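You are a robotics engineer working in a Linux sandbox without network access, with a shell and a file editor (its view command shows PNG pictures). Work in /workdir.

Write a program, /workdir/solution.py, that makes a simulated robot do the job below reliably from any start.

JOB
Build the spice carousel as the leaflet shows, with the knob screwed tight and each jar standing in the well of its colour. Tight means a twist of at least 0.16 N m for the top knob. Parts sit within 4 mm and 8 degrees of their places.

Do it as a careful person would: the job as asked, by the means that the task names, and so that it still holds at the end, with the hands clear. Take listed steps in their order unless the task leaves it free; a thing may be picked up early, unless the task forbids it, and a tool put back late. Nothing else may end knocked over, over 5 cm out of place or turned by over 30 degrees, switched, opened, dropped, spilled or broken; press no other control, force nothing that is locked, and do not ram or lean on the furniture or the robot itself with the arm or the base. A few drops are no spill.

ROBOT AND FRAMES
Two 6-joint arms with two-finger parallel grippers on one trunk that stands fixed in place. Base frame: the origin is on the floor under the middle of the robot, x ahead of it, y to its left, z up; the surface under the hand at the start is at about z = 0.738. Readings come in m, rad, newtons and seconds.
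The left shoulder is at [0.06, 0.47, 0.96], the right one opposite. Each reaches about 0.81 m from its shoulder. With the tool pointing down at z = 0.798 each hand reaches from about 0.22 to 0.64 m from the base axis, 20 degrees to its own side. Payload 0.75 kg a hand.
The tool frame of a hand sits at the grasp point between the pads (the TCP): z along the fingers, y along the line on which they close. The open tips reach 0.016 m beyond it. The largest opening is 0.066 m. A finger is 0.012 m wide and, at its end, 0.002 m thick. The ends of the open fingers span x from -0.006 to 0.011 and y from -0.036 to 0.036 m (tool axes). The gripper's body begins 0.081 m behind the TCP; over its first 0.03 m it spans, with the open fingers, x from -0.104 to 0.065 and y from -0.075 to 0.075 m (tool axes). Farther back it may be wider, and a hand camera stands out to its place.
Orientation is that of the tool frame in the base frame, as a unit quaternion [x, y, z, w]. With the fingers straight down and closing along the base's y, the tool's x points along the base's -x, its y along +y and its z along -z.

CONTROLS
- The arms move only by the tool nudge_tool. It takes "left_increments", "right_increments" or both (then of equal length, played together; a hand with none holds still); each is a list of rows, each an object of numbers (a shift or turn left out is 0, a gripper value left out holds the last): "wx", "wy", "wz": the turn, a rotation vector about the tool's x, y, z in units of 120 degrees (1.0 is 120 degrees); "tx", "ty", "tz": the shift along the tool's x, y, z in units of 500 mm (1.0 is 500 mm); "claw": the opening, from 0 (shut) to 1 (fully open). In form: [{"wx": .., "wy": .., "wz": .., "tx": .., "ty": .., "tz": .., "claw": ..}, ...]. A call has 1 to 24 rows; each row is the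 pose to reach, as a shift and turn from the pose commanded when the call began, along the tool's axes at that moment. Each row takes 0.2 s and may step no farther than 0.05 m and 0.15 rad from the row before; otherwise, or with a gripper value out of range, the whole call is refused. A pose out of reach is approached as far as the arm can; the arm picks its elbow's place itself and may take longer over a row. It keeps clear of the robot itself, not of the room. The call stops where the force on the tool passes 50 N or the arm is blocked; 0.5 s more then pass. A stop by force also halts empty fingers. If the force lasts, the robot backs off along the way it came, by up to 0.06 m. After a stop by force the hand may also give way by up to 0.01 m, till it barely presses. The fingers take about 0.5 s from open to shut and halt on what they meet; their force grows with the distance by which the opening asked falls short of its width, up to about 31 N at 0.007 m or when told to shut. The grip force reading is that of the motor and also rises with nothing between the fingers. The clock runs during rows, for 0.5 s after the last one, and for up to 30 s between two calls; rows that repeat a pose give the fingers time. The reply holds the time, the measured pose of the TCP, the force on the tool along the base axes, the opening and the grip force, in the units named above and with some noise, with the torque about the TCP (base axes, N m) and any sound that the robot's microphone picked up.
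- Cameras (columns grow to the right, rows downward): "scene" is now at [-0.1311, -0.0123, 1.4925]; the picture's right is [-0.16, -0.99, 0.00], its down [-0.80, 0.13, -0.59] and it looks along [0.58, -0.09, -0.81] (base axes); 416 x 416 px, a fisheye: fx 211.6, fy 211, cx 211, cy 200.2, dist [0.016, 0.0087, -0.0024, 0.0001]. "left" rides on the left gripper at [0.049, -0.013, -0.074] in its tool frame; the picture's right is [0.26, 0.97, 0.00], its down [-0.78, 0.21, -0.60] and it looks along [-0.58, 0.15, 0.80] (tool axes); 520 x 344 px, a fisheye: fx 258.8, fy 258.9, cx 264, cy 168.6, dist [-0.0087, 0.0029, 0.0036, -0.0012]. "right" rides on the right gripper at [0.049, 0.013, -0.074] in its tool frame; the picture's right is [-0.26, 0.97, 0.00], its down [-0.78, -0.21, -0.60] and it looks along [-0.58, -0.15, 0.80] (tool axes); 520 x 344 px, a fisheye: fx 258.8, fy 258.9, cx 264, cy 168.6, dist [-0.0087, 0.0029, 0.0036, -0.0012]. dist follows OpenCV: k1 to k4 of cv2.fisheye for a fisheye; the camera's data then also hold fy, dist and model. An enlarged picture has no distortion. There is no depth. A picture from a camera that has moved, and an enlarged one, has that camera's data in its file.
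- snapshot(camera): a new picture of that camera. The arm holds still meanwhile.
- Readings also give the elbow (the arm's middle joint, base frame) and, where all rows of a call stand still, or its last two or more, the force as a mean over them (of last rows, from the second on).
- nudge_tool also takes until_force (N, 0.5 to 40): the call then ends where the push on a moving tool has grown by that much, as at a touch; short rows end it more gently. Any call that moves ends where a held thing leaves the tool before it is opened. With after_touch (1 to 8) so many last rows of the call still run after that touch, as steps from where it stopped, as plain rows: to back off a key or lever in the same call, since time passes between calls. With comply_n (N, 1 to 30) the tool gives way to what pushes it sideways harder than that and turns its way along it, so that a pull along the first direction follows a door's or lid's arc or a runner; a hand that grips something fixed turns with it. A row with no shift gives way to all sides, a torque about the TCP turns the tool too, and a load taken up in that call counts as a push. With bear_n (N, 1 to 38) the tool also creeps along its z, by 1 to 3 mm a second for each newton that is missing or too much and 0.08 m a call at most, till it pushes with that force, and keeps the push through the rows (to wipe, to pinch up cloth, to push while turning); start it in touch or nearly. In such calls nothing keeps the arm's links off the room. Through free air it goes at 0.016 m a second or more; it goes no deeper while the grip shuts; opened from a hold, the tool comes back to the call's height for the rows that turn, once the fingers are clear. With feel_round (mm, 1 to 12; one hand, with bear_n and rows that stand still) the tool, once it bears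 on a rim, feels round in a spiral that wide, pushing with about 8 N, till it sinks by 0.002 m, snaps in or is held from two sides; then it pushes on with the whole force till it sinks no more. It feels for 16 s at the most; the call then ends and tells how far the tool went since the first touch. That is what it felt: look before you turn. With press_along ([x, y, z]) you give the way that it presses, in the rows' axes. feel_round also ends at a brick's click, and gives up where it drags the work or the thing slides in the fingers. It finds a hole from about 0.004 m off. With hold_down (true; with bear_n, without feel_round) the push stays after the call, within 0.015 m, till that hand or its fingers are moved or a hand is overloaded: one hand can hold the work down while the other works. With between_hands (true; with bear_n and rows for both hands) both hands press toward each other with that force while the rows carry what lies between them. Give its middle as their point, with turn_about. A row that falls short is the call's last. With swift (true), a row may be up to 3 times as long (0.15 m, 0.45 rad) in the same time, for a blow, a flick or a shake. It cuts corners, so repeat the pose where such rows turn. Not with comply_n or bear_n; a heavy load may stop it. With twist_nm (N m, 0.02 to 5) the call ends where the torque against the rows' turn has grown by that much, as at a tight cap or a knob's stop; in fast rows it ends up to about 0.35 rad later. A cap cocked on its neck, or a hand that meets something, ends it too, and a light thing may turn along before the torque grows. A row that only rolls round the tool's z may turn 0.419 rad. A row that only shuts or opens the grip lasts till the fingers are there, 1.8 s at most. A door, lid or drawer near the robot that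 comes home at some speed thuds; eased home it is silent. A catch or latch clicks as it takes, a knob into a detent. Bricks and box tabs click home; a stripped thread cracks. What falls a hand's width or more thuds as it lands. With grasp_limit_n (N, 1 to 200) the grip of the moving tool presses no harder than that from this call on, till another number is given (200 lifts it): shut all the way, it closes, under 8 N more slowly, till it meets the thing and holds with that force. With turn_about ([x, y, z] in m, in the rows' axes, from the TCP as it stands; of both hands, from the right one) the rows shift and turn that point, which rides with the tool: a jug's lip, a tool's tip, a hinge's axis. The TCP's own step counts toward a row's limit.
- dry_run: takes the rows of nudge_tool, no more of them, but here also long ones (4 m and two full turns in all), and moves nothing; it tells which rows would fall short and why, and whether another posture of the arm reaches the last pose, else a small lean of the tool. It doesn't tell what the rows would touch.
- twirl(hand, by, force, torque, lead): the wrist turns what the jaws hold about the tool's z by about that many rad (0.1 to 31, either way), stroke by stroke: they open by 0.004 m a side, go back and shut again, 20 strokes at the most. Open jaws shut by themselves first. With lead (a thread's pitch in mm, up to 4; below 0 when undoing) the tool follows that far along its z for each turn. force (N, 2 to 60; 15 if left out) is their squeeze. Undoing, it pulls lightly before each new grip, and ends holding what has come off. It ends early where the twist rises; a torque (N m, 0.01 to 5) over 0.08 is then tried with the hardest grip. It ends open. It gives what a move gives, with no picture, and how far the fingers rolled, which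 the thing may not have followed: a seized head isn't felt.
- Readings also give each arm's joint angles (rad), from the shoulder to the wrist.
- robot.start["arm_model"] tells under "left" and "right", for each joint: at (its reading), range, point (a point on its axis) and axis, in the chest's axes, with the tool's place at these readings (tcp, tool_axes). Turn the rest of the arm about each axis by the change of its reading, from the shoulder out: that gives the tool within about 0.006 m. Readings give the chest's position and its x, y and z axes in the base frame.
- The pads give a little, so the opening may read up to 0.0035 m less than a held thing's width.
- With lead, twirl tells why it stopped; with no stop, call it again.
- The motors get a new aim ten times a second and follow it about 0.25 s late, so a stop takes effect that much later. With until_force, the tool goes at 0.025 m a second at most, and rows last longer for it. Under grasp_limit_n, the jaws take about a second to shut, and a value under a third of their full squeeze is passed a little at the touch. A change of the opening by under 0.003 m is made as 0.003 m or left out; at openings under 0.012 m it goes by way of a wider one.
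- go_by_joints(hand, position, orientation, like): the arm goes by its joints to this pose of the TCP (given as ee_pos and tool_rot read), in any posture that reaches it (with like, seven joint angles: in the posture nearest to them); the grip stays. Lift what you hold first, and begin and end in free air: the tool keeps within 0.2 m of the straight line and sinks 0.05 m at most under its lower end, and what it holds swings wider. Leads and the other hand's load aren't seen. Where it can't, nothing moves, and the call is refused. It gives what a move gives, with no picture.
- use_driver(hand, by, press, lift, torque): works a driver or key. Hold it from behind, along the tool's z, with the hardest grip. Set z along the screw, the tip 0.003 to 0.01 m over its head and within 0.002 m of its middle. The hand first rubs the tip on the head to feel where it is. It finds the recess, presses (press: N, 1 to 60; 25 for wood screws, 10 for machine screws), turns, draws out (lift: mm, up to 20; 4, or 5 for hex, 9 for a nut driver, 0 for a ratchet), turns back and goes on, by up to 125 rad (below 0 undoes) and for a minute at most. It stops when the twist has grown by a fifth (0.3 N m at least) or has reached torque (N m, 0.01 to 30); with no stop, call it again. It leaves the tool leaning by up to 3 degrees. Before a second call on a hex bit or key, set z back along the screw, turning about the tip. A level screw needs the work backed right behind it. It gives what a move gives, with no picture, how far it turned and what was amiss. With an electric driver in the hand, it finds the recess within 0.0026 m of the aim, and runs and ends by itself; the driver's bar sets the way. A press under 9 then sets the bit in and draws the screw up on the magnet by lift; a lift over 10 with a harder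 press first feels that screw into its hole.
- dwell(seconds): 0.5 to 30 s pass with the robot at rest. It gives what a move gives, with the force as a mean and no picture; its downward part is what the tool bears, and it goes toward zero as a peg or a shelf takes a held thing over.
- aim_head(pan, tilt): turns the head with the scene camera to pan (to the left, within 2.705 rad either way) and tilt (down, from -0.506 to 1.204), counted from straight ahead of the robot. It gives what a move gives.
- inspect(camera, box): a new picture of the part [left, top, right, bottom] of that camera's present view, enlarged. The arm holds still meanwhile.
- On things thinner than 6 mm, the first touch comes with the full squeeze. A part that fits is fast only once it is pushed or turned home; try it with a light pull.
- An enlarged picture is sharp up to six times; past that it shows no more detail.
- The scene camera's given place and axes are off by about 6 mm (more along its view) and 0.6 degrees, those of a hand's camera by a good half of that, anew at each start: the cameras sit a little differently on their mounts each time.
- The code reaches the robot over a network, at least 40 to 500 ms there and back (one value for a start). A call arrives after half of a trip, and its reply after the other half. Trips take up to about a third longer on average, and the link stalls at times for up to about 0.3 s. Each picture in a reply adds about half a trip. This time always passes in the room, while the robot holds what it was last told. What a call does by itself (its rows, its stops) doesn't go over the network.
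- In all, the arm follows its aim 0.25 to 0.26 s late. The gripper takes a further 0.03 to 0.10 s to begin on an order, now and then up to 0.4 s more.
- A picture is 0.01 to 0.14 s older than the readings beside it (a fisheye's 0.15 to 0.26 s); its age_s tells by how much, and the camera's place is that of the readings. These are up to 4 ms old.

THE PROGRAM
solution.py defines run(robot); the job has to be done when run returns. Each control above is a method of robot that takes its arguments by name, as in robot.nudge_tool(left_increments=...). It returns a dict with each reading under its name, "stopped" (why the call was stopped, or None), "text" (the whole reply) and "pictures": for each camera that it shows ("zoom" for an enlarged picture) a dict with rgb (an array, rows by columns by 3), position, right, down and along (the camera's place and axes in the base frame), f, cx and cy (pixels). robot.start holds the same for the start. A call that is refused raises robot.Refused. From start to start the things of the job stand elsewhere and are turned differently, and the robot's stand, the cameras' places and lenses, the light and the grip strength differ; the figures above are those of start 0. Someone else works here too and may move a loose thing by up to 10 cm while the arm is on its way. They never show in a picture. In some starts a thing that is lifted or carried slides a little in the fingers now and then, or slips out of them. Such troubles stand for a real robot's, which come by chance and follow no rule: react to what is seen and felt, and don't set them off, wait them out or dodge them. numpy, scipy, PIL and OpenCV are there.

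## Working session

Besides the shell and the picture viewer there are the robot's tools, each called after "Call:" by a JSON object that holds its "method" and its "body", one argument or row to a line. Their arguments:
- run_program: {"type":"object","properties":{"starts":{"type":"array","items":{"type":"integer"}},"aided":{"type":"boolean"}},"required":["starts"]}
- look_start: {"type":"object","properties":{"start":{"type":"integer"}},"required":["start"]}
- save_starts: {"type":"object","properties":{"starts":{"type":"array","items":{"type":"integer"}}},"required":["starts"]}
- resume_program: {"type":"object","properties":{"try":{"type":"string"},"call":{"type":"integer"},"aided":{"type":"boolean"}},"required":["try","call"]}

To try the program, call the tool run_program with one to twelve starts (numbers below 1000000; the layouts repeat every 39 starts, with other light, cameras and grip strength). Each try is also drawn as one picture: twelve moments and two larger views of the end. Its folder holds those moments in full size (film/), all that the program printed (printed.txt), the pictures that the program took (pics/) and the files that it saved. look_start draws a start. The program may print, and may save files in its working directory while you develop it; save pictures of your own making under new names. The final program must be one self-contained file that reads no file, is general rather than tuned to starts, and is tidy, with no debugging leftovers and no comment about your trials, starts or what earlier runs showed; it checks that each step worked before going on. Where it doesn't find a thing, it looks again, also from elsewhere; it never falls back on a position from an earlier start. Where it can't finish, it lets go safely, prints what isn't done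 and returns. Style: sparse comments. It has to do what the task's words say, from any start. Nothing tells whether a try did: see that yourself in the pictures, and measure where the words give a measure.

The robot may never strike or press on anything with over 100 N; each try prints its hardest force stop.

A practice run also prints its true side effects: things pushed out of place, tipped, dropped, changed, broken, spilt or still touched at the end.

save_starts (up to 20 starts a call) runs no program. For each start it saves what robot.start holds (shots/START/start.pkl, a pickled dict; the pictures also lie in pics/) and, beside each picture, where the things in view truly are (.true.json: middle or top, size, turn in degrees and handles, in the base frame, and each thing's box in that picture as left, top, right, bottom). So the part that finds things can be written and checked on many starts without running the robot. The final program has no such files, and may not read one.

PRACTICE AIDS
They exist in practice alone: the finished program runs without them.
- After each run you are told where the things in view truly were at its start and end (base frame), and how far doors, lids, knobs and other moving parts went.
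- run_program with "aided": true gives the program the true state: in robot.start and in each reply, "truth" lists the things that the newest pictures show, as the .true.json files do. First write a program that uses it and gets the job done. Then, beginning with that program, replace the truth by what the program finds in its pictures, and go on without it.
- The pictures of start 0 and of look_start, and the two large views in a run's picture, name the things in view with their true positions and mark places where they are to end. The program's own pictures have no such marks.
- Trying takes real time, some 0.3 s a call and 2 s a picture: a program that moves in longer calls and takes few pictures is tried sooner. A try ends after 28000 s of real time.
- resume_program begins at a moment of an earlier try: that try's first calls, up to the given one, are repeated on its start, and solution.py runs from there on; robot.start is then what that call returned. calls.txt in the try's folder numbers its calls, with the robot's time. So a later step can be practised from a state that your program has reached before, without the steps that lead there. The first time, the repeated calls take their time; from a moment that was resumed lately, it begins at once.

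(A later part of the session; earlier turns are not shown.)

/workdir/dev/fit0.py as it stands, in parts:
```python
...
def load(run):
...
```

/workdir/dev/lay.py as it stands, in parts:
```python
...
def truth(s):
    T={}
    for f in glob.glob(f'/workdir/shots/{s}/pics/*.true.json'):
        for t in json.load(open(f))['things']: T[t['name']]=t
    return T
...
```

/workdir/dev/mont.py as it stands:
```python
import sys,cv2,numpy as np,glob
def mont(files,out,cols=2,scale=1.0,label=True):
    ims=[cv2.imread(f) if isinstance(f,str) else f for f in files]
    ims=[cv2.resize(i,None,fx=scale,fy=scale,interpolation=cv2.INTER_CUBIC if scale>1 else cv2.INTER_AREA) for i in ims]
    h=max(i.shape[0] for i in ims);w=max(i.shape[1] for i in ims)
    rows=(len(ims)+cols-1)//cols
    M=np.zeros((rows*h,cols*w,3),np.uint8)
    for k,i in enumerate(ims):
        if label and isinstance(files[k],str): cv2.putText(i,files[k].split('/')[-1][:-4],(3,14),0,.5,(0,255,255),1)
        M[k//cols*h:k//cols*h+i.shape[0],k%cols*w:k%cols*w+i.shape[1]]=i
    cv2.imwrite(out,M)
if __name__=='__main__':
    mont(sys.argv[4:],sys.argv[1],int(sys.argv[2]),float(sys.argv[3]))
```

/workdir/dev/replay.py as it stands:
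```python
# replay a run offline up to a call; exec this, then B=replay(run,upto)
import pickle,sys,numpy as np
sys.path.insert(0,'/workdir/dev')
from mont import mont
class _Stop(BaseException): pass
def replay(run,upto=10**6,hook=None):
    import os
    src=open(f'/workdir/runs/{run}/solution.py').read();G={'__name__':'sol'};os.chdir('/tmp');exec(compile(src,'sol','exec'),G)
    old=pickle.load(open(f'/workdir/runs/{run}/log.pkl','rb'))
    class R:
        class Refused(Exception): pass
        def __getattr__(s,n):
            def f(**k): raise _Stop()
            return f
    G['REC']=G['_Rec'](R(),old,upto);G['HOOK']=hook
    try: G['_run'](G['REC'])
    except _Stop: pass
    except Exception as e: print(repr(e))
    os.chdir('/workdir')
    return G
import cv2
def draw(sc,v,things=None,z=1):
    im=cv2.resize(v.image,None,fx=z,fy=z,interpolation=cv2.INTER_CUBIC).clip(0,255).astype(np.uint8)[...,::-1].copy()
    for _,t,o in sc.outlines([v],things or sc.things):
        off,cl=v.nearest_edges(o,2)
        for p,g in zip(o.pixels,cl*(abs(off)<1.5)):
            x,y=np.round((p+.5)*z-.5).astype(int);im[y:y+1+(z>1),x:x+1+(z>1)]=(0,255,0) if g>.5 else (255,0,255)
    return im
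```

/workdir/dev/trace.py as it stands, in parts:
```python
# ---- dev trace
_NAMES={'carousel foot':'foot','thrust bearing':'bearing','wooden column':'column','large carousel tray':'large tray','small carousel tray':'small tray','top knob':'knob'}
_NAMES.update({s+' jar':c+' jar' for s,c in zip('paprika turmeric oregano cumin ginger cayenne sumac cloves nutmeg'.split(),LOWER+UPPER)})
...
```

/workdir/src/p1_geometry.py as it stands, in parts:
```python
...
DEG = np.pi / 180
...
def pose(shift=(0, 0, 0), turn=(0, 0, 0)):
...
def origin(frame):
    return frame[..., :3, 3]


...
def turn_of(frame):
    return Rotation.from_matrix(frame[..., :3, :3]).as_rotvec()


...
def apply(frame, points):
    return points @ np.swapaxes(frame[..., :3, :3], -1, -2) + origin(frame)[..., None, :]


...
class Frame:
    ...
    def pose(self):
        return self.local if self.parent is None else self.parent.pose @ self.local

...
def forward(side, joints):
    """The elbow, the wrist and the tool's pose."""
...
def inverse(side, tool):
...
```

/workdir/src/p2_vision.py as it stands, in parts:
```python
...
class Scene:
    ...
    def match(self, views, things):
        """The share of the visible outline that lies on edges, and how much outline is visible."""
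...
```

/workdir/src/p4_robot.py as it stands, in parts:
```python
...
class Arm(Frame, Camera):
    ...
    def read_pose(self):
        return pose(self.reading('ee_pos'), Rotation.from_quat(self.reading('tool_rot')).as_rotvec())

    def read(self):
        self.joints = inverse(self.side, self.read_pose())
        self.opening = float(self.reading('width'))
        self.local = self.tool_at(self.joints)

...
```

```bash
cd /workdir && cat > dev/t15.py <<'EOF'
exec(open('/workdir/dev/load.py').read())
run=sys.argv[1];name=sys.argv[2];side=1 if name=='right' else -1
rng=[tuple(map(int,a.split('-'))) for a in sys.argv[3:]]
st,log=pickle.load(open(f'/workdir/runs/{run}/log.pkl','rb'))
aim=None;pq=pa=None
np.set_printoptions(formatter={'float':lambda x:'%6.1f'%x})
for i,(n,k,r) in enumerate(log,1):
    if isinstance(r,str): continue
    if n=='go_by_joints' and k['hand']==name: aim=pose(k['position'],Rotation.from_quat(k['orientation']).as_rotvec())
    mine=n=='nudge_tool' and name+'_increments' in k
    if aim is None or name+'_ee_pos' not in r: continue
    if mine:
        w=k[name+'_increments'][-1];aim=aim@pose([w[c]*.5 for c in('tx','ty','tz')],[w[c]*120*DEG for c in('wx','wy','wz')])
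    q=inverse(side,pose(r[name+'_ee_pos'],Rotation.from_quat(r[name+'_tool_rot']).as_rotvec()));a=inverse(side,aim)
    if any(lo<=i<=hi for lo,hi in rng) and n!='snapshot': print(i,n[:5],len(k.get(name+'_increments',[])),'daim',(a-pa)*1e3,'dq',(q-pq)*1e3,'lag',(q-a)*1e3)
    pq,pa=q,a
EOF
python3 dev/t15.py 028_start1 left 124-138 184-195 240-250 298-307; grep -n '^ *30[5-7]' runs/028_start1/calls.txt | cut -c1-400
```

```text
124 nudge 14 daim [ 237.7  158.4  285.3 -679.5 -334.6  832.4] dq [ 236.4  166.2  268.1 -691.8 -338.3  839.6] lag [  -1.3   10.2    2.1   -0.3    6.3   -2.2]
125 dwell 0 daim [   0.0    0.0    0.0    0.0    0.0    0.0] dq [  -1.3   -0.7    3.7   -2.7   -3.4    1.4] lag [  -2.6    9.5    5.8   -3.0    2.9   -0.7]
127 nudge 7 daim [ -40.6  145.4 -203.4   81.6  -19.3 -122.0] dq [ -36.5  145.2 -199.0   97.0  -13.2 -134.3] lag [   1.5    9.4   10.2   12.4    9.1  -13.0]
128 dwell 0 daim [   0.0    0.0    0.0    0.0    0.0    0.0] dq [  -0.5   -0.0   -0.4   -1.1   -1.9    1.3] lag [   1.1    9.4    9.9   11.3    7.2  -11.8]
130 nudge 4 daim [ -19.9   83.4 -113.5   57.7   -6.5  -76.7] dq [ -14.8   82.1 -113.9   56.6   -4.3  -76.8] lag [   6.2    8.1    9.4   10.2    9.4  -11.9]
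131 nudge 2 daim [  -2.2    0.4   12.5   -1.4   -1.1    6.9] dq [  -1.1    1.0   -0.1   -8.8   -6.6    9.4] lag [   7.2    8.7   -3.2    2.9    3.8   -9.4]
132 nudge 1 daim [  -1.7   -0.0    1.6   -0.3    6.3    0.8] dq [   0.7    0.4    0.8   -7.8    1.5    9.4] lag [   9.6    9.1   -3.9   -4.6   -0.9   -0.7]
133 nudge 2 daim [  -1.9  -31.2    1.1    0.0   -6.1   -5.2] dq [  -1.0   -1.1    0.3    6.9   -1.9   -8.6] lag [  10.5   39.2   -4.8    2.2    3.3   -4.2]
134 nudge 2 daim [  -1.5   31.2    0.9   -0.1    6.1    4.3] dq [  -0.1    0.0    1.1   -3.6   -1.6    1.4] lag [  11.9    8.0   -4.6   -1.3   -4.3   -7.2]
135 nudge 1 daim [  -1.5    0.3    0.6    0.7    0.8    0.3] dq [   0.5    0.6   -2.3    7.2    2.9   -7.1] lag [  13.8    8.3   -7.5    5.2   -2.2  -14.6]
136 nudge 1 daim [  -1.7   -0.0    1.2    0.6   -0.0    1.6] dq [  -0.1   -0.2    0.8   -4.4   -0.4    8.4] lag [  15.4    8.2   -8.0    0.1   -2.6   -7.7]
137 nudge 3 daim [  -0.0    0.0   -0.0    0.0   -0.0   -0.0] dq [  -2.2   -0.3    1.7   -4.2    4.6    6.9] lag [  13.3    7.9   -6.3   -4.1    2.0   -0.8]
138 nudge 5 daim [   0.4  -87.3   17.3   68.4   18.3  -80.2] dq [ -12.5  -52.3   21.8   84.7   12.6  -84.0] lag [   0.4   42.9   -1.8   12.2   -3.7   -4.6]
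184 nudge 7 daim [  82.0   56.5  -51.9   38.5  -71.3    4.6] dq [  87.8   47.5  -43.9   48.7  -65.9    0.6] lag [ -28.4   43.1   50.6   84.2    8.6 -102.6]
185 dwell 0 daim [   0.0    0.0    0.0    0.0    0.0    0.0] dq [   0.1    0.5   -1.0   -0.3    0.2    0.7] lag [ -28.3   43.6   49.6   83.9    8.7 -102.0]
187 nudge 3 daim [  42.9   38.8  -31.6   14.4  -35.7    8.6] dq [  44.0   33.3  -22.4   28.8  -36.7   -9.3] lag [ -27.2   38.0   58.8   98.2    7.8 -119.9]
188 nudge 2 daim [   1.9  -24.0   -5.3  -12.8   -1.2   13.3] dq [  -0.3    0.6   -5.2  -14.1   -0.1   21.3] lag [ -29.4   62.6   58.9   96.9    8.9 -111.9]
189 nudge 1 daim [   2.0   -3.8   -3.6   -9.4   -1.1    9.2] dq [   0.4   -0.5   -7.3  -16.0   -0.7   13.5] lag [ -31.1   65.9   55.2   90.3    9.3 -107.6]
190 nudge 1 daim [   1.8   -3.1   -1.4   -6.2   -0.9    6.8] dq [  -0.1   -0.5   -2.2   -0.1   -1.4    1.8] lag [ -33.0   68.6   54.4   96.4    8.8 -112.5]
191 nudge 1 daim [   1.9   -2.8   -0.8   -5.9   -0.7    6.3] dq [   3.3   -3.9   -3.4  -16.6   -2.5   15.8] lag [ -31.6   67.4   51.8   85.7    7.0 -103.1]
192 nudge 2 daim [   0.6   -1.3   17.7   -3.1   -0.3    3.7] dq [   2.2    0.2    5.3    1.5   -1.5   -3.8] lag [ -30.0   69.0   39.4   90.2    5.8 -110.7]
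193 nudge 2 daim [  -1.6   -1.4  -18.6   -3.2   -0.0    4.3] dq [   0.7   -6.3   -0.3    3.7   -8.5    2.3] lag [ -27.6   64.1   57.6   97.2   -2.6 -112.7]
194 nudge 3 daim [  -0.0    0.0    0.0   -0.0    0.0   -0.0] dq [  -0.0   -0.3   -0.7   -3.3    1.6    0.6] lag [ -27.6   63.8   56.9   93.9   -1.0 -112.1]
195 nudge 5 daim [   0.8  -58.4   31.2  -10.3   24.7   28.4] dq [  -0.7  -58.9   31.5  -10.9   22.2   21.6] lag [ -29.1   63.4   57.2   93.3   -3.6 -118.8]
240 nudge 6 daim [  10.1  140.4    1.1    2.8 -104.0  -24.9] dq [  13.6  129.8   -3.7   -0.4 -110.2  -10.7] lag [ -21.2   -6.5   76.3   70.1  -93.5  -49.7]
241 dwell 0 daim [   0.0    0.0    0.0    0.0    0.0    0.0] dq [   0.2    0.4   -0.2   -0.1   -0.2    0.3] lag [ -20.9   -6.2   76.1   70.0  -93.7  -49.4]
243 nudge 3 daim [  -2.1   54.1   -7.1    2.5  -49.3   -7.8] dq [   0.2   57.3  -10.9   11.3  -38.0  -16.7] lag [ -18.7   -3.0   72.3   78.8  -82.4  -58.4]
244 nudge 3 daim [  -0.5  -38.5    3.5   -2.7   14.1   -2.1] dq [  -0.5  -14.6   -6.3    0.6    2.6   -7.5] lag [ -18.7   20.9   62.4   82.1  -93.9  -63.8]
245 nudge 2 daim [  -0.3   -4.0    5.4   -2.8    4.1   -0.8] dq [  -0.6   -5.9    7.3  -10.1    3.7    7.6] lag [ -19.0   19.0   64.3   74.7  -94.3  -55.3]
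246 nudge 1 daim [  -0.1   -1.9    3.1   -1.1    3.4   -2.0] dq [   0.1   -0.3    0.7   -2.0    4.0   -0.1] lag [ -18.8   20.6   61.8   73.8  -93.7  -53.3]
247 nudge 1 daim [  -0.1   -1.7    2.9   -0.8    2.7   -2.0] dq [   0.4   -2.6    5.1  -10.7    0.8    7.1] lag [ -18.2   19.7   64.0   63.9  -95.7  -44.3]
248 nudge 1 daim [  -0.3   -0.9    1.4   25.2    2.6   -3.1] dq [  -0.1   -0.3    1.1   25.1    8.3   -7.4] lag [ -18.1   20.3   63.7   63.9  -90.0  -48.5]
249 nudge 1 daim [  -0.2   -0.8    1.1  -27.0    1.2   -1.9] dq [  -0.7   -2.2    0.4  -19.3    0.8   -6.3] lag [ -18.5   18.9   63.1   71.5  -90.4  -52.9]
250 nudge 3 daim [   0.0    0.0   -0.0   -0.0    0.0    0.0] dq [   0.4   -1.0    1.2   -2.9    2.3    0.8] lag [ -18.2   17.9   64.3   68.6  -88.1  -52.1]
298 nudge 3 daim [   0.0    0.0   -0.0   -0.0    0.0   -0.0] dq [   0.0    0.0    0.0    0.0    0.0    0.0] lag [-108.8  -55.2  145.7   50.8  -86.5  -85.1]
299 nudge 0 daim [   0.0    0.0    0.0    0.0    0.0    0.0] dq [   0.0    0.3   -0.3    0.0   -0.1    0.0] lag [-108.8  -54.9  145.4   50.8  -86.6  -85.0]
300 nudge 0 daim [   0.0    0.0    0.0    0.0    0.0    0.0] dq [   0.0    0.0    0.0    0.0    0.0    0.0] lag [-108.8  -54.9  145.4   50.8  -86.6  -85.0]
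301 nudge 13 daim [ 122.7  267.0  584.0   40.3 -875.0  659.6] dq [ 182.4  341.5  507.8   53.2 -888.5  667.9] lag [ -49.1   19.7   69.3   63.6 -100.1  -76.8]
302 dwell 0 daim [   0.0    0.0    0.0    0.0    0.0    0.0] dq [   0.0    0.0    0.0    0.0    0.0    0.0] lag [ -49.1   19.7   69.3   63.6 -100.1  -76.8]
304 nudge 6 daim [ -10.7   97.2   67.4  -31.9 -173.7    2.6] dq [   3.4  106.7   47.3  -20.0 -174.8    8.4] lag [ -35.0   29.3   49.2   75.6 -101.1  -71.0]
305 dwell 0 daim [   0.0    0.0    0.0    0.0    0.0    0.0] dq [  -0.3   -2.1    2.8   -0.4   -7.0   -0.0] lag [ -35.3   27.1   52.0   75.2 -108.1  -71.0]
307 nudge 3 daim [ -16.0   65.4   27.6   -3.4  -93.2   -1.6] dq [  -0.2   -2.6   -2.4    0.5  -27.4    1.7] lag [ -19.4  -40.9   22.1   79.0  -42.3  -67.7]
305:305 618.2 s dwell
306:306 618.3 s snapshot
307:307 619.4 s nudge_tool
```

```bash
cd /workdir && python3 dev/t15.py 028_start1 left 141-153 171-184 | grep -v dwell; python3 - <<'EOF'
import pickle
st,log=pickle.load(open('/workdir/runs/028_start1/log.pkl','rb'))
import re
for i,(n,k,r) in enumerate(log,1):
    if n in('nudge_tool','go_by_joints'):
        t=r['text'].split('\n')
        x=[l for l in t if not re.match(r'(clock|left_|right_|chest|head)',l)]
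        if i in (170,181) or len(' '.join(x))>60: print(i,x[:3] if i in(170,181) else ' '.join(x)[:250])
EOF
```

```text
141 nudge 24 daim [-232.6 -328.5  -49.4 1443.2  621.3 -2145.2] dq [-233.0 -331.4  -47.0 1416.4  622.6 -2131.3] lag [   0.6   40.6   -0.9  -10.0    0.5    5.0]
142 nudge 14 daim [-255.9  -88.6  138.6  593.3  288.5 -1092.8] dq [-258.1  -88.3  136.1  596.8  285.4 -1097.6] lag [  -1.6   40.9   -3.3   -6.5   -2.6    0.3]
145 nudge 3 daim [  11.0   -7.6   34.7   12.7  -40.8  -27.3] dq [   8.5   -6.0   32.1    8.4  -34.8  -21.8] lag [  -3.6   39.9   -0.9  -10.0    2.4    2.4]
146 nudge 2 daim [   2.3   33.1    5.8    4.7   -6.4   -9.8] dq [   3.2    2.4    3.3    5.5   -7.8   -4.8] lag [  -2.6    9.1   -3.3   -9.3    1.1    7.4]
147 nudge 1 daim [   0.6    0.0    0.1    1.8    6.7   -1.6] dq [   1.9    0.0    4.8    4.2   -1.3  -11.3] lag [  -1.3    9.1    1.4   -6.9   -6.9   -2.3]
148 nudge 2 daim [  -4.3    0.0  -14.3    0.9    0.7    5.8] dq [  -0.9    1.8   -3.6   -5.3    6.8    6.9] lag [   2.1   10.9   12.0  -13.1   -0.8   -1.2]
149 nudge 2 daim [  -0.0  -29.6   -0.4    1.8   -6.8   -6.0] dq [  -0.6   -3.4   -2.9    8.4   -7.6   -3.1] lag [   1.5   37.1    9.6   -6.5   -1.6    1.7]
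150 nudge 2 daim [   4.3   30.1   13.6    0.4    6.8   -0.3] dq [   0.8    1.5    4.4    2.1   -0.8   -5.0] lag [  -2.0    8.5    0.4   -4.8   -9.3   -3.1]
151 nudge 2 daim [   0.1    0.0  -13.5    0.0    1.0    5.6] dq [   0.0    3.1    0.7    0.1    6.3    6.1] lag [  -2.1   11.6   14.6   -4.8   -3.9   -2.5]
152 nudge 5 daim [   0.0   12.6   30.7    6.9  -26.4  -31.6] dq [   0.8    5.7   19.5    1.4  -20.4  -28.5] lag [  -1.3    4.7    3.4  -10.3    2.1    0.6]
153 nudge 5 daim [  -5.2   18.8   29.6   10.7  -27.1  -42.0] dq [  -5.4    6.7   18.9   29.6  -19.1  -40.7] lag [  -1.5   -7.4   -7.3    8.5   10.0    1.8]
171 nudge 21 daim [   0.0   20.0   -4.0    7.8   -8.8  -15.9] dq [   0.6   20.5   -2.5    6.1  -10.9  -14.1] lag [  -4.3   -9.2  -17.0   22.2    9.9  -15.0]
172 nudge 21 daim [   0.0   21.2   -5.1    8.0   -8.7  -20.9] dq [   0.6   23.5   -8.8    3.6   -7.6  -14.6] lag [  -3.8   -6.8  -20.7   17.8   10.9   -8.7]
173 nudge 22 daim [  -0.0    8.5   -2.3    3.2   -3.3   -6.3] dq [  -1.2    3.9   -4.1   -2.6    4.4    9.4] lag [  -4.9  -11.5  -22.5   12.0   18.7    7.0]
176 nudge 3 daim [  -0.0    0.0    0.0   -0.0    0.0    0.0] dq [  -1.0   -0.6    1.2    1.9    2.0   -0.8] lag [  -6.6  -14.7  -13.2   23.8   14.0   -0.8]
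177 nudge 7 daim [-118.6 -156.7   -7.2  -54.0  134.6   32.1] dq [-127.2 -123.5   71.0  -19.2   88.3  -54.2] lag [ -15.2   18.5   65.0   58.6  -32.3  -87.1]
180 nudge 3 daim [  -0.0    0.0    0.0   -0.0    0.0    0.0] dq [   0.3    0.0   -0.9   -2.0    1.9    0.8] lag [ -15.2   17.3   65.9   56.6  -30.4  -86.9]
181 nudge 24 daim [-925.6   17.9   44.4   50.8 -108.5   57.4] dq [-944.8   53.1   20.1   65.5  -72.6   48.6] lag [ -34.4   52.5   41.6   71.3    5.5  -95.7]
184 nudge 7 daim [  82.0   56.5  -51.9   38.5  -71.3    4.6] dq [  87.8   47.5  -43.9   48.7  -65.9    0.6] lag [ -28.4   43.1   50.6   84.2    8.6 -102.6]
1 left joints allow a turn about the tool's z of: [2.967, -2.967]
2 right joints allow a turn about the tool's z of: [2.967, -2.967]
3 right joints allow a turn about the tool's z of: [2.967, -2.967]
16 left joints allow a turn about the tool's z of: [2.967, -2.967]
19 left joints allow a turn about the tool's z of: [4.538, -1.396]
22 left joints allow a turn about the tool's z of: [2.443, -3.491]
23 left joints allow a turn about the tool's z of: [1.047, -4.887]
26 left joints allow a turn about the tool's z of: [1.92, -4.014]
29 left joints allow a turn about the tool's z of: [3.84, -2.094]
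30 left joints allow a turn about the tool's z of: [5.236, -0.698]
33 left joints allow a turn about the tool's z of: [3.491, -2.443]
34 left joints allow a turn about the tool's z of: [1.571, -4.363]
35 left joints allow a turn about the tool's z of: [0.698, -5.411]
38 left joints allow a turn about the tool's z of: [2.618, -3.491]
39 left joints allow a turn about the tool's z of: [2.967, -2.967]
42 left joints allow a turn about the tool's z of: [1.396, -4.538]
45 left joints allow a turn about the tool's z of: [3.665, -2.443]
46 left joints allow a turn about the tool's z of: [5.236, -0.698]
49 left joints allow a turn about the tool's z of: [3.142, -2.967]
50 left joints allow a turn about the tool's z of: [2.967, -2.967]
51 right joints allow a turn about the tool's z of: [2.967, -2.967]
54 right joints allow a turn about the tool's z of: [1.396, -4.538]
57 right joints allow a turn about the tool's z of: [3.491, -2.618]
58 right joints allow a turn about the tool's z of: [4.887, -1.047]
61 right joints allow a turn about the tool's z of: [4.014, -2.094]
64 right joints allow a turn about the tool's z of: [2.094, -3.84]
65 right joints allow a turn about the tool's z of: [0.698, -5.411]
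68 right joints allow a turn about the tool's z of: [2.443, -3.665]
69 right joints allow a turn about the tool's z of: [4.363, -1.745]
70 right joints allow a turn about the tool's z of: [5.236, -0.698]
73 right joints allow a turn about the tool's z of: [3.316, -2.618]
74 right joints allow a turn about the tool's z of: [2.967, -3.142]
77 right joints allow a turn about the tool's z of: [4.538, -1.571]
80 right joints allow a turn about the tool's z of: [2.269, -3.665]
81 right joints allow a turn about the tool's z of: [0.698, -5.411]
84 right joints allow a turn about the tool's z of: [0.698, -5.411]
85 right joints allow a turn about the tool's z of: [2.443, -3.491]
86 right joints allow a turn about the tool's z of: [2.967, -2.967]
89 right joints allow a turn about the tool's z of: [2.967, -2.967]
92 right joints allow a turn about the tool's z of: [3.142, -2.967]
93 right joints allow a turn about the tool's z of: [3.142, -2.967]
94 right joints allow a turn about the tool's z of: [3.142, -2.967]
97 right joints allow a turn about the tool's z of: [3.142, -2.967]
100 right joints allow a turn about the tool's z of: [3.142, -2.967]
101 right joints allow a turn about the tool's z of: [3.142, -2.967]
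102 right joints allow a turn about the tool's z of: [3.142, -2.967]
103 right joints allow a turn about the tool's z of: [2.967, -2.967]
104 right joints allow a turn about the tool's z of: [2.967, -2.967]
105 right joints allow a turn about the tool's z of: [4.712, -1.222]
108 right joints allow a turn about the tool's z of: [4.712, -1.222]
111 right joints allow a turn about the tool's z of: [4.712, -1.222]
112 right joints allow a turn about the tool's z of: [4.712, -1.222]
113 right joints allow a turn about the tool's z of: [5.061, -1.047]
114 right joints allow a turn about the tool's z of: [5.061, -1.047]
115 right joints allow a turn about the tool's z of: [5.061, -1.047]
116 right joints allow a turn about the tool's z of: [5.061, -1.047]
117 right joints allow a turn about the tool's z of: [5.061, -1.047]
120 left joints allow a turn about the tool's z of: [2.967, -2.967]
121 right joints allow a turn about the tool's z of: [3.142, -2.967]
122 right joints allow a turn about the tool's z of: [2.967, -2.967]
123 left joints allow a turn about the tool's z of: [4.014, -2.094]
124 left joints allow a turn about the tool's z of: [1.92, -1.222]
127 left joints allow a turn about the tool's z of: [1.745, -1.396]
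130 left joints allow a turn about the tool's z of: [4.538, -1.396]
131 left joints allow a turn about the tool's z of: [4.538, -1.396]
132 left joints allow a turn about the tool's z of: [4.538, -1.396]
133 left joints allow a turn about the tool's z of: [4.538, -1.396]
134 left joints allow a turn about the tool's z of: [4.538, -1.396]
135 left joints allow a turn about the tool's z of: [4.538, -1.396]
136 left joints allow a turn about the tool's z of: [4.538, -1.396]
137 left joints allow a turn about the tool's z of: [4.538, -1.396]
138 left joints allow a turn about the tool's z of: [4.538, -1.571]
141 left joints allow a turn about the tool's z of: [2.443, -3.665]
142 left joints allow a turn about the tool's z of: [1.222, -4.712]
145 left joints allow a turn about the tool's z of: [1.222, -4.712]
146 left joints allow a turn about the tool's z of: [1.222, -4.712]
147 left joints allow a turn about the tool's z of: [1.222, -4.712]
148 left joints allow a turn about the tool's z of: [1.222, -4.712]
149 left joints allow a turn about the tool's z of: [1.222, -4.712]
150 left joints allow a turn about the tool's z of: [1.222, -4.712]
151 left joints allow a turn about the tool's z of: [1.222, -4.712]
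152 left joints allow a turn about the tool's z of: [1.222, -4.712]
153 left joints allow a turn about the tool's z of: [1.222, -4.887]
154 left joints allow a turn about the tool's z of: [1.222, -4.712]
155 left joints allow a turn about the tool's z of: [1.222, -4.712]
156 left joints allow a turn about the tool's z of: [1.222, -4.887]
157 left joints allow a turn about the tool's z of: [1.222, -4.887]
158 left joints allow a turn about the tool's z of: [1.047, -4.887]
159 left joints allow a turn about the tool's z of: [1.047, -4.887]
160 left joints allow a turn about the tool's z of: [1.047, -4.887]
161 left joints allow a turn about the tool's z of: [1.047, -4.887]
162 left joints allow a turn about the tool's z of: [1.047, -4.887]
163 left joints allow a turn about the tool's z of: [1.047, -4.887]
164 left joints allow a turn about the tool's z of: [1.047, -4.887]
165 left joints allow a turn about the tool's z of: [1.047, -5.061]
166 left joints allow a turn about the tool's z of: [1.047, -5.061]
167 left joints allow a turn about the tool's z of: [0.873, -5.061]
168 left joints allow a turn about the tool's z of: [0.873, -5.061]
169 left joints allow a turn about the tool's z of: [0.873, -5.061]
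170 ["left joints allow a turn about the tool's z of: [0.873, -5.061]"]
171 left joints allow a turn about the tool's z of: [0.873, -5.061]
172 left joints allow a turn about the tool's z of: [0.873, -5.061]
173 left joints allow a turn about the tool's z of: [0.873, -5.061]
176 left hand out of reach, approached as far as the arm can: row 1 (row 1: the arm can't take that pose from this posture; short by 0.0 m and 0.052 rad) left joints allow a turn about the tool's z of: [0.873, -5.061]
177 left joints allow a turn about the tool's z of: [0.873, -5.236]
180 left joints allow a turn about the tool's z of: [0.873, -5.236]
181 ["left joints allow a turn about the tool's z of: [0.873, -5.061]"]
184 left joints allow a turn about the tool's z of: [0.873, -5.061]
187 left joints allow a turn about the tool's z of: [0.873, -5.061]
188 left joints allow a turn about the tool's z of: [0.873, -5.061]
189 left joints allow a turn about the tool's z of: [0.873, -5.061]
190 left joints allow a turn about the tool's z of: [0.873, -5.061]
191 left joints allow a turn about the tool's z of: [0.873, -5.061]
192 left joints allow a turn about the tool's z of: [0.873, -5.061]
193 left joints allow a turn about the tool's z of: [0.873, -5.061]
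194 left joints allow a turn about the tool's z of: [0.873, -5.061]
195 left joints allow a turn about the tool's z of: [0.873, -5.061]
198 left joints allow a turn about the tool's z of: [1.396, -4.538]
199 left joints allow a turn about the tool's z of: [1.222, -4.712]
202 left joints allow a turn about the tool's z of: [1.222, -4.712]
203 left joints allow a turn about the tool's z of: [1.222, -4.712]
204 left joints allow a turn about the tool's z of: [1.222, -4.712]
205 left joints allow a turn about the tool's z of: [1.222, -4.712]
206 left joints allow a turn about the tool's z of: [1.222, -4.712]
207 left joints allow a turn about the tool's z of: [1.222, -4.712]
210 left joints allow a turn about the tool's z of: [1.222, -4.712]
211 left joints allow a turn about the tool's z of: [1.222, -4.712]
212 left joints allow a turn about the tool's z of: [1.222, -4.712]
213 left joints allow a turn about the tool's z of: [1.222, -4.712]
214 left joints allow a turn about the tool's z of: [1.222, -4.712]
215 left joints allow a turn about the tool's z of: [1.222, -4.712]
216 left joints allow a turn about the tool's z of: [1.222, -4.712]
217 left joints allow a turn about the tool's z of: [1.222, -4.712]
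218 left joints allow a turn about the tool's z of: [1.222, -4.712]
219 left joints allow a turn about the tool's z of: [1.222, -4.887]
220 left joints allow a turn about the tool's z of: [1.047, -4.887]
221 left joints allow a turn about the tool's z of: [1.047, -4.887]
222 left joints allow a turn about the tool's z of: [1.047, -4.887]
223 left joints allow a turn about the tool's z of: [1.047, -5.061]
224 left joints allow a turn about the tool's z of: [0.873, -5.061]
225 left joints allow a turn about the tool's z of: [0.873, -5.061]
226 left joints allow a turn about the tool's z of: [0.873, -5.061]
227 left joints allow a turn about the tool's z of: [0.873, -5.061]
228 left joints allow a turn about the tool's z of: [0.873, -5.061]
229 left joints allow a turn about the tool's z of: [0.873, -5.061]
232 left joints allow a turn about the tool's z of: [1.047, -5.061]
233 left joints allow a turn about the tool's z of: [0.873, -5.061]
236 left joints allow a turn about the tool's z of: [0.873, -5.061]
237 left joints allow a turn about the tool's z of: [2.967, -3.142]
240 left joints allow a turn about the tool's z of: [2.967, -3.142]
243 left joints allow a turn about the tool's z of: [2.793, -3.142]
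244 left joints allow a turn about the tool's z of: [2.793, -3.142]
245 left joints allow a turn about the tool's z of: [2.793, -3.142]
246 left joints allow a turn about the tool's z of: [2.793, -3.142]
247 left joints allow a turn about the tool's z of: [2.793, -3.142]
248 left joints allow a turn about the tool's z of: [2.793, -3.142]
249 left joints allow a turn about the tool's z of: [2.793, -3.142]
250 left joints allow a turn about the tool's z of: [2.793, -3.142]
251 left joints allow a turn about the tool's z of: [2.967, -3.142]
254 left joints allow a turn about the tool's z of: [2.967, -2.967]
257 left joints allow a turn about the tool's z of: [2.967, -2.967]
258 left joints allow a turn about the tool's z of: [2.967, -2.967]
259 left joints allow a turn about the tool's z of: [2.967, -2.967]
260 left joints allow a turn about the tool's z of: [2.967, -2.967]
261 left joints allow a turn about the tool's z of: [2.967, -2.967]
262 left joints allow a turn about the tool's z of: [2.967, -2.967]
263 left joints allow a turn about the tool's z of: [2.967, -2.967]
264 left joints allow a turn about the tool's z of: [2.967, -2.967]
265 left joints allow a turn about the tool's z of: [2.967, -2.967]
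266 left joints allow a turn about the tool's z of: [2.967, -2.967]
269 right joints allow a turn about the tool's z of: [2.967, -2.967]
270 left joints allow a turn about the tool's z of: [2.967, -3.142]
271 right joints allow a turn about the tool's z of: [4.538, -1.396]
274 right joints allow a turn about the tool's z of: [4.538, -1.396]
277 right joints allow a turn about the tool's z of: [4.712, -1.396]
278 right joints allow a turn about the tool's z of: [4.712, -1.396]
279 right joints allow a turn about the tool's z of: [4.538, -1.396]
282 left joints allow a turn about the tool's z of: [2.967, -2.967]
283 right joints allow a turn about the tool's z of: [2.443, -3.491]
284 right joints allow a turn about the tool's z of: [2.094, -3.84]
287 right joints allow a turn about the tool's z of: [2.094, -3.84]
288 right joints allow a turn about the tool's z of: [2.094, -3.84]
289 right joints allow a turn about the tool's z of: [2.094, -3.84]
290 right joints allow a turn about the tool's z of: [2.094, -3.84]
291 right joints allow a turn about the tool's z of: [2.094, -3.84]
292 right joints allow a turn about the tool's z of: [2.094, -3.84]
293 right joints allow a turn about the tool's z of: [2.094, -3.84]
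294 right joints allow a turn about the tool's z of: [2.094, -3.84]
295 right joints allow a turn about the tool's z of: [2.094, -3.84]
298 left joints allow a turn about the tool's z of: [2.967, -2.967]
299 right joints allow a turn about the tool's z of: [2.967, -2.967]
300 right joints allow a turn about the tool's z of: [2.967, -2.967]
301 left joints allow a turn about the tool's z of: [3.665, -2.443]
304 left joints allow a turn about the tool's z of: [3.665, -2.443]
307 left joints allow a turn about the tool's z of: [3.665, -2.443] stops so far: 1, the hardest at 62 N stopped in row 3 (left hand): the force on the tool passed its limit at 62 N (the readings are from after the stop); the commanded pose is now the me
```

```bash
cd /workdir && cat > /tmp/r1.py <<'EOF'
exec(open('/workdir/dev/replay.py').read())
ims=[]
def hook(s,views,frame):
    n=len(s.link.robot.log)
    if n in (175,179,201,235):
        ims.append(draw(s.scene,views[0],z=2));print(n,s.arms[0].joints)
G=replay('028_start1',236,hook)
cv2.imwrite('/workdir/dev/m.png',np.vstack([np.hstack(ims[:2]),np.hstack(ims[-2:])]))
for i in (173,176,177): print(G['REC'].log[i-1][2]['left_joint angles'])
print(G['REC'].truth['carousel foot'])
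for i in (144,175,179,201,235):
    print(i,[t for t in G['REC'].log[i-1][2].get('truth',[]) if t['name']=='carousel foot'])
EOF
python3 /tmp/r1.py 2>&1 | cut -c1-250
```

```text
175 [ 0.74  0.85  1.46  1.05  1.05 -2.14]
179 [ 0.61  0.72  1.54  1.04  1.14 -2.19]
201 [ 0.76  0.4   1.38  0.86  1.29 -1.69]
201 [ 0.76  0.4   1.38  0.86  1.29 -1.69]
235 [ 0.65  0.73  1.43  1.01  1.17 -2.05]
[0.74, 0.848, 0.0, 1.456, 1.044, 1.052, -2.135]
[0.738, 0.846, 0.0, 1.464, 1.054, 1.049, -2.14]
[0.611, 0.723, 0.0, 1.538, 1.037, 1.134, -2.196]
{'name': 'carousel foot', 'centre': [0.327, -0.001, 0.846], 'size': [0.124, 0.124, 0.203], 'yaw': -79.0, 'tilt': 0, 'foot_top_z': [0.744, 0.948]}
144 [{'name': 'carousel foot', 'centre': [0.324, 0.013, 0.846], 'size': [0.124, 0.124, 0.203], 'yaw': -86.0, 'tilt': 0, 'foot_top_z': [0.745, 0.948]}]
175 [{'name': 'carousel foot', 'centre': [0.324, 0.018, 0.846], 'size': [0.124, 0.124, 0.203], 'yaw': -74.0, 'tilt': 0, 'foot_top_z': [0.745, 0.948]}]
179 [{'name': 'carousel foot', 'centre': [0.324, 0.018, 0.846], 'size': [0.124, 0.124, 0.203], 'yaw': -74.0, 'tilt': 0, 'foot_top_z': [0.745, 0.948]}]
201 [{'name': 'carousel foot', 'centre': [0.324, 0.018, 0.846], 'size': [0.124, 0.124, 0.203], 'yaw': -74.0, 'tilt': 0, 'foot_top_z': [0.745, 0.948]}]
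235 [{'name': 'carousel foot', 'centre': [0.327, -0.001, 0.846], 'size': [0.124, 0.124, 0.203], 'yaw': -79.0, 'tilt': 0, 'foot_top_z': [0.744, 0.948]}]
```

View /workdir/dev/m.png

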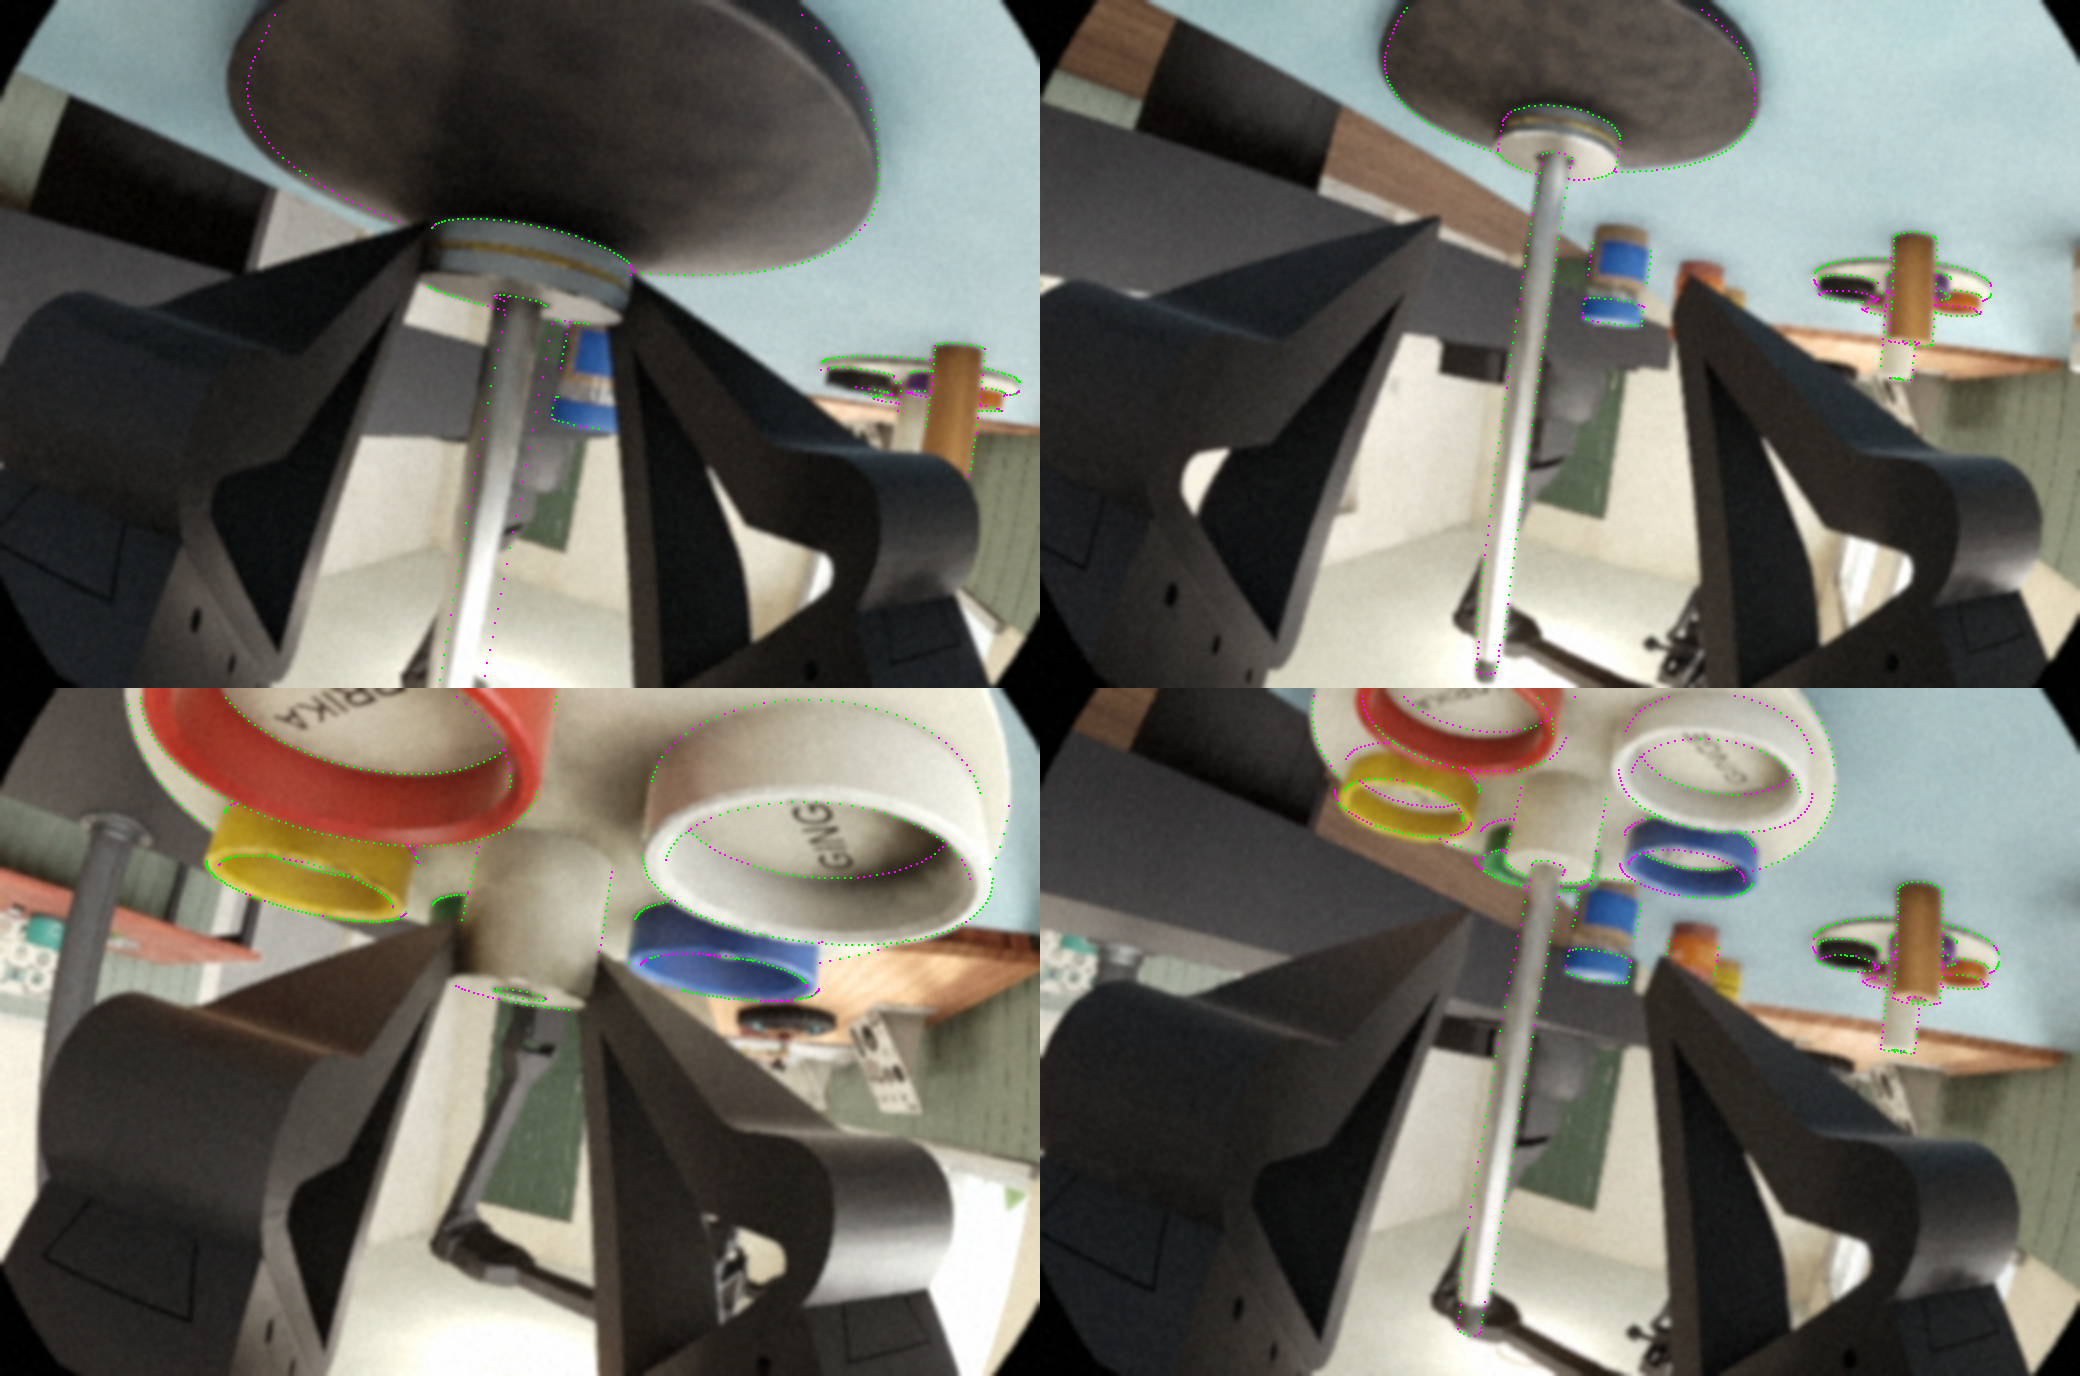

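```bash
cd /workdir && cat > /tmp/r2.py <<'EOF'
exec(open('/workdir/dev/load.py').read())
exec(open('/workdir/dev/replay.py').read())
G=replay('028_start1',176)
arm=G['B'].arms[0];lag=arm.lag
print('true vs read',turn_of(arm.pose@inv(arm.read_pose())),(arm.at-origin(arm.read_pose()))*1e3,'aim vs read',turn_of(forward(-1,arm.aim)[2]@inv(arm.read_pose()))*1e3,(origin(forward(-1,arm.aim)[2])-origin(arm.read_pose()))*1e3)
p176=origin(forward(-1,arm.aim)[2])
st,log=pickle.load(open('/workdir/runs/028_start1/log.pkl','rb'))
print(log[175][1]);print(log[175][2]['text'][:200]);print(log[176][1]['left_increments'][:2])
name='left';side=-1;aim=None;pq=None
for i,(n,k,r) in enumerate(log,1):
    if n=='go_by_joints' and k['hand']==name: aim=pose(k['position'],Rotation.from_quat(k['orientation']).as_rotvec())
    if n=='nudge_tool' and name+'_increments' in k and aim is not None:
        R=[aim@pose([w[c]*.5 for c in('tx','ty','tz')],[w[c]*120*DEG for c in('wx','wy','wz')]) for w in k[name+'_increments']];aim=R[-1]
        q=inverse(side,pose(r[name+'_ee_pos'],Rotation.from_quat(r[name+'_tool_rot']).as_rotvec()))
        if i in(142,177,181,199,233,237,270,301):
            ways=np.sign(inverse(side,R[-1])-inverse(side,R[-2]))
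            D=forward(side,q-lag(q,ways))[2]@inv(aim)
            print(i,turn_of(D)*1e3,norm(turn_of(D)),(apply(D,p176[None])[0]-p176)*1e3)
EOF
python3 /tmp/r2.py 2>&1 | cut -c1-420; grep -l "out of reach" -r runs/*/log.pkl | tr '\n' ' '
```

```text
true vs read [-0.    0.   -0.05] [-9.22  0.4   1.18] aim vs read [ 33.28  -1.53 -13.58] [ -6.15   5.62 -14.09]
{'left_increments': [{'tx': 2.220446049250313e-16, 'ty': -1.6653345369377348e-16, 'tz': -2.220446049250313e-16, 'wx': 2.987468840575981e-17, 'wy': -2.139124400293971e-17, 'wz': 2.564135450975843e-18, 'claw': 0.7521376915389087}, {'tx': 2.220446049250313e-16, 'ty': -1.6653345369377348e-16, 'tz': -2.220446049250313e-16, 'wx': 2.987468840575981e-17, 'wy': -2.139124400293971e-17, 'wz': 2.564135450975843e-18}, {'tx': 2.22
clock: 419.5
left_ee_pos: [0.3295, 0.0211, 0.7818]
left_tool_rot: [0.812, 0.407, -0.371, 0.19]
left_wrist_force: [-2.2, 1.7, 0.8]
left_mean force: [-2.5, 2.09, 1.08]
left_torque: [0.02, -0.16, 0.17]
l
[{'tx': -0.05282890400750506, 'ty': 0.028474660796437956, 'tz': -0.0697185544250134, 'wx': -0.023351248099459654, 'wy': -0.017676478185892533, 'wz': 0.012698675443743286}, {'tx': -0.051697078409871144, 'ty': 0.02793183996288784, 'tz': -0.09292458024177708, 'wx': -0.02335974046178879, 'wy': -0.017413087259108142, 'wz': 0.012811165827133783}]
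142 [ 1.02 -0.21  2.19] 0.002419786712323568 [ 1.98  1.22 -0.25]
177 [-54.9  -17.77  21.56] 0.06160309096770488 [ 4.28 -1.69  3.93]
181 [-52.58  -2.53  18.1 ] 0.05566544784698756 [-2.14 -0.91  0.68]
199 [-40.17 -18.41  17.85] 0.04765764091925582 [ 2.9   7.03 -0.71]
233 [-51.89 -14.54  17.14] 0.05654806641856688 [1.15 0.69 1.24]
237 [-52.1    0.59  11.15] 0.053287987391007895 [-4.25 -1.34 -0.57]
270 [-57.47 -16.54  15.82] 0.061857307858052206 [ 4.14 -4.91  2.63]
301 [-55.26 -23.68  18.48] 0.06289953604113724 [ 5.55 -1.66  5.45]
runs/007_start0/log.pkl runs/007_start5/log.pkl runs/007_start9/log.pkl runs/028_start0/log.pkl runs/028_start1/log.pkl 
```

```bash
cd /workdir && python3 - <<'EOF'
import pickle,re
for run in '007_start0 007_start5 007_start9 028_start0'.split():
    st,log=pickle.load(open(f'/workdir/runs/{run}/log.pkl','rb'))
    for i,(n,k,r) in enumerate(log,1):
        if not isinstance(r,str) and 'out of reach' in r['text']:
            rows=list(k.values())[0];h=list(k)[0].split('_')[0]
            print(run,i,n,len(rows),rows[0].get('claw'),r[h+'_joint angles'],[l for l in r['text'].split('\n') if 'reach' in l][0][50:260])
print([k for k in r if k not in('pictures','text','truth')])
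EOF
python3 dev/t15.py 028_start0 right 99-105 124-127| grep -v dwell
```

```text
007_start0 51 nudge_tool 3 None [0.695, -0.066, 0.0, 2.011, 0.161, 0.674, -3.051] rm can: row 3 (row 3: joint 6 at its end (1 is at the shoulder); short by 0.013 m and 0.017 rad)
007_start5 83 nudge_tool 2 None [0.792, 0.88, 0.0, 0.229, -0.274, 1.347, 2.155] rm can: row 2 (row 2: the arm is stretched; short by 0.012 m and 0.0 rad)
007_start5 189 nudge_tool 2 None [0.717, 0.789, 0.0, 0.265, 0.026, 1.995, 2.019] arm can: row 2 (row 2: the arm is stretched; short by 0.012 m and 0.0 rad)
007_start9 131 nudge_tool 1 None [0.644, 0.778, 0.0, 0.276, 0.0, 2.098, 0.377] arm can: row 1 (row 1: joint 5 at its end (1 is at the shoulder); short by 0.007 m and 0.0 rad)
028_start0 101 nudge_tool 3 0.8107080275605995 [0.74, 0.691, 0.0, 1.388, -0.012, 0.785, -0.033] arm can: row 1 (row 1: the arm can't take that pose from this posture; short by 0.0 m and 0.052 rad)
['stopped', 'clock', 'left_ee_pos', 'left_tool_rot', 'left_wrist_force', 'left_torque', 'left_width', 'left_gripper_force', 'left_joint angles', 'left_elbow', 'right_ee_pos', 'right_tool_rot', 'right_wrist_force', 'right_torque', 'right_width', 'right_gripper_force', 'right_joint angles', 'right_elbow', "right joints allow a turn about the tool's z of", 'chest position', 'chest axes', 'head pan, tilt']
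99 nudge 3 daim [ -12.0   38.2   -2.7  -13.7  -35.2  -10.9] dq [   0.0   31.3   -2.0  -13.6  -33.6  -12.0] lag [  38.6    4.0   12.4    0.3    0.6   11.6]
100 nudge 7 daim [ -10.5   12.2   16.5    6.6  -12.8   -1.4] dq [  -2.6    2.4    2.6   15.5  -11.2  -11.8] lag [  46.6   -5.8   -1.5    9.2    2.2    1.2]
101 nudge 3 daim [   0.0   -0.0    0.0    0.0   -0.0    0.0] dq [   0.9    0.3   -1.3    0.0    1.2   -1.0] lag [  47.5   -5.5   -2.8    9.2    3.4    0.2]
102 nudge 7 daim [  22.3 -198.2   34.2   11.7  127.0   -4.7] dq [ -16.6 -178.0   88.9   42.9   66.7  -77.7] lag [   8.5   14.7   51.8   40.4  -56.9  -72.8]
103 nudge 3 daim [  -0.0   -0.0    0.0    0.0   -0.0   -0.0] dq [   0.4   -3.8    6.4   -0.5   -1.8  -10.3] lag [   8.9   10.9   58.3   40.0  -58.8  -83.1]
104 nudge 11 daim [ 371.1 -119.8  227.7  -25.3 -110.3   68.0] dq [ 353.5 -143.2  251.7  -44.2 -119.1   87.3] lag [  -8.7  -12.5   82.3   21.1  -67.6  -63.8]
124 nudge 5 daim [  27.1   -7.6   63.7  -24.1  -92.0   51.4] dq [  17.7   -0.2   74.3  -21.1 -105.5   44.7] lag [ -26.1    9.2   21.6   41.9  -47.7  -57.6]
125 nudge 8 daim [   4.3   30.2   15.0   -4.6  -13.0    0.8] dq [   7.2    7.4   -8.1  -12.5   -9.3  -11.6] lag [ -23.1  -13.5   -1.5   34.0  -44.0  -69.9]
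126 nudge 3 daim [  -0.0    0.0    0.0    0.0    0.0   -0.0] dq [   1.5   11.1   16.1    2.7   -5.0    7.7] lag [ -21.6   -2.4   14.6   36.7  -49.0  -62.2]
127 nudge 7 daim [  -0.3 -175.0   35.5   15.9  119.1   -7.1] dq [   3.4 -151.4   60.3   15.2  109.0   -9.5] lag [ -17.9   21.2   39.4   36.0  -59.1  -64.6]
```

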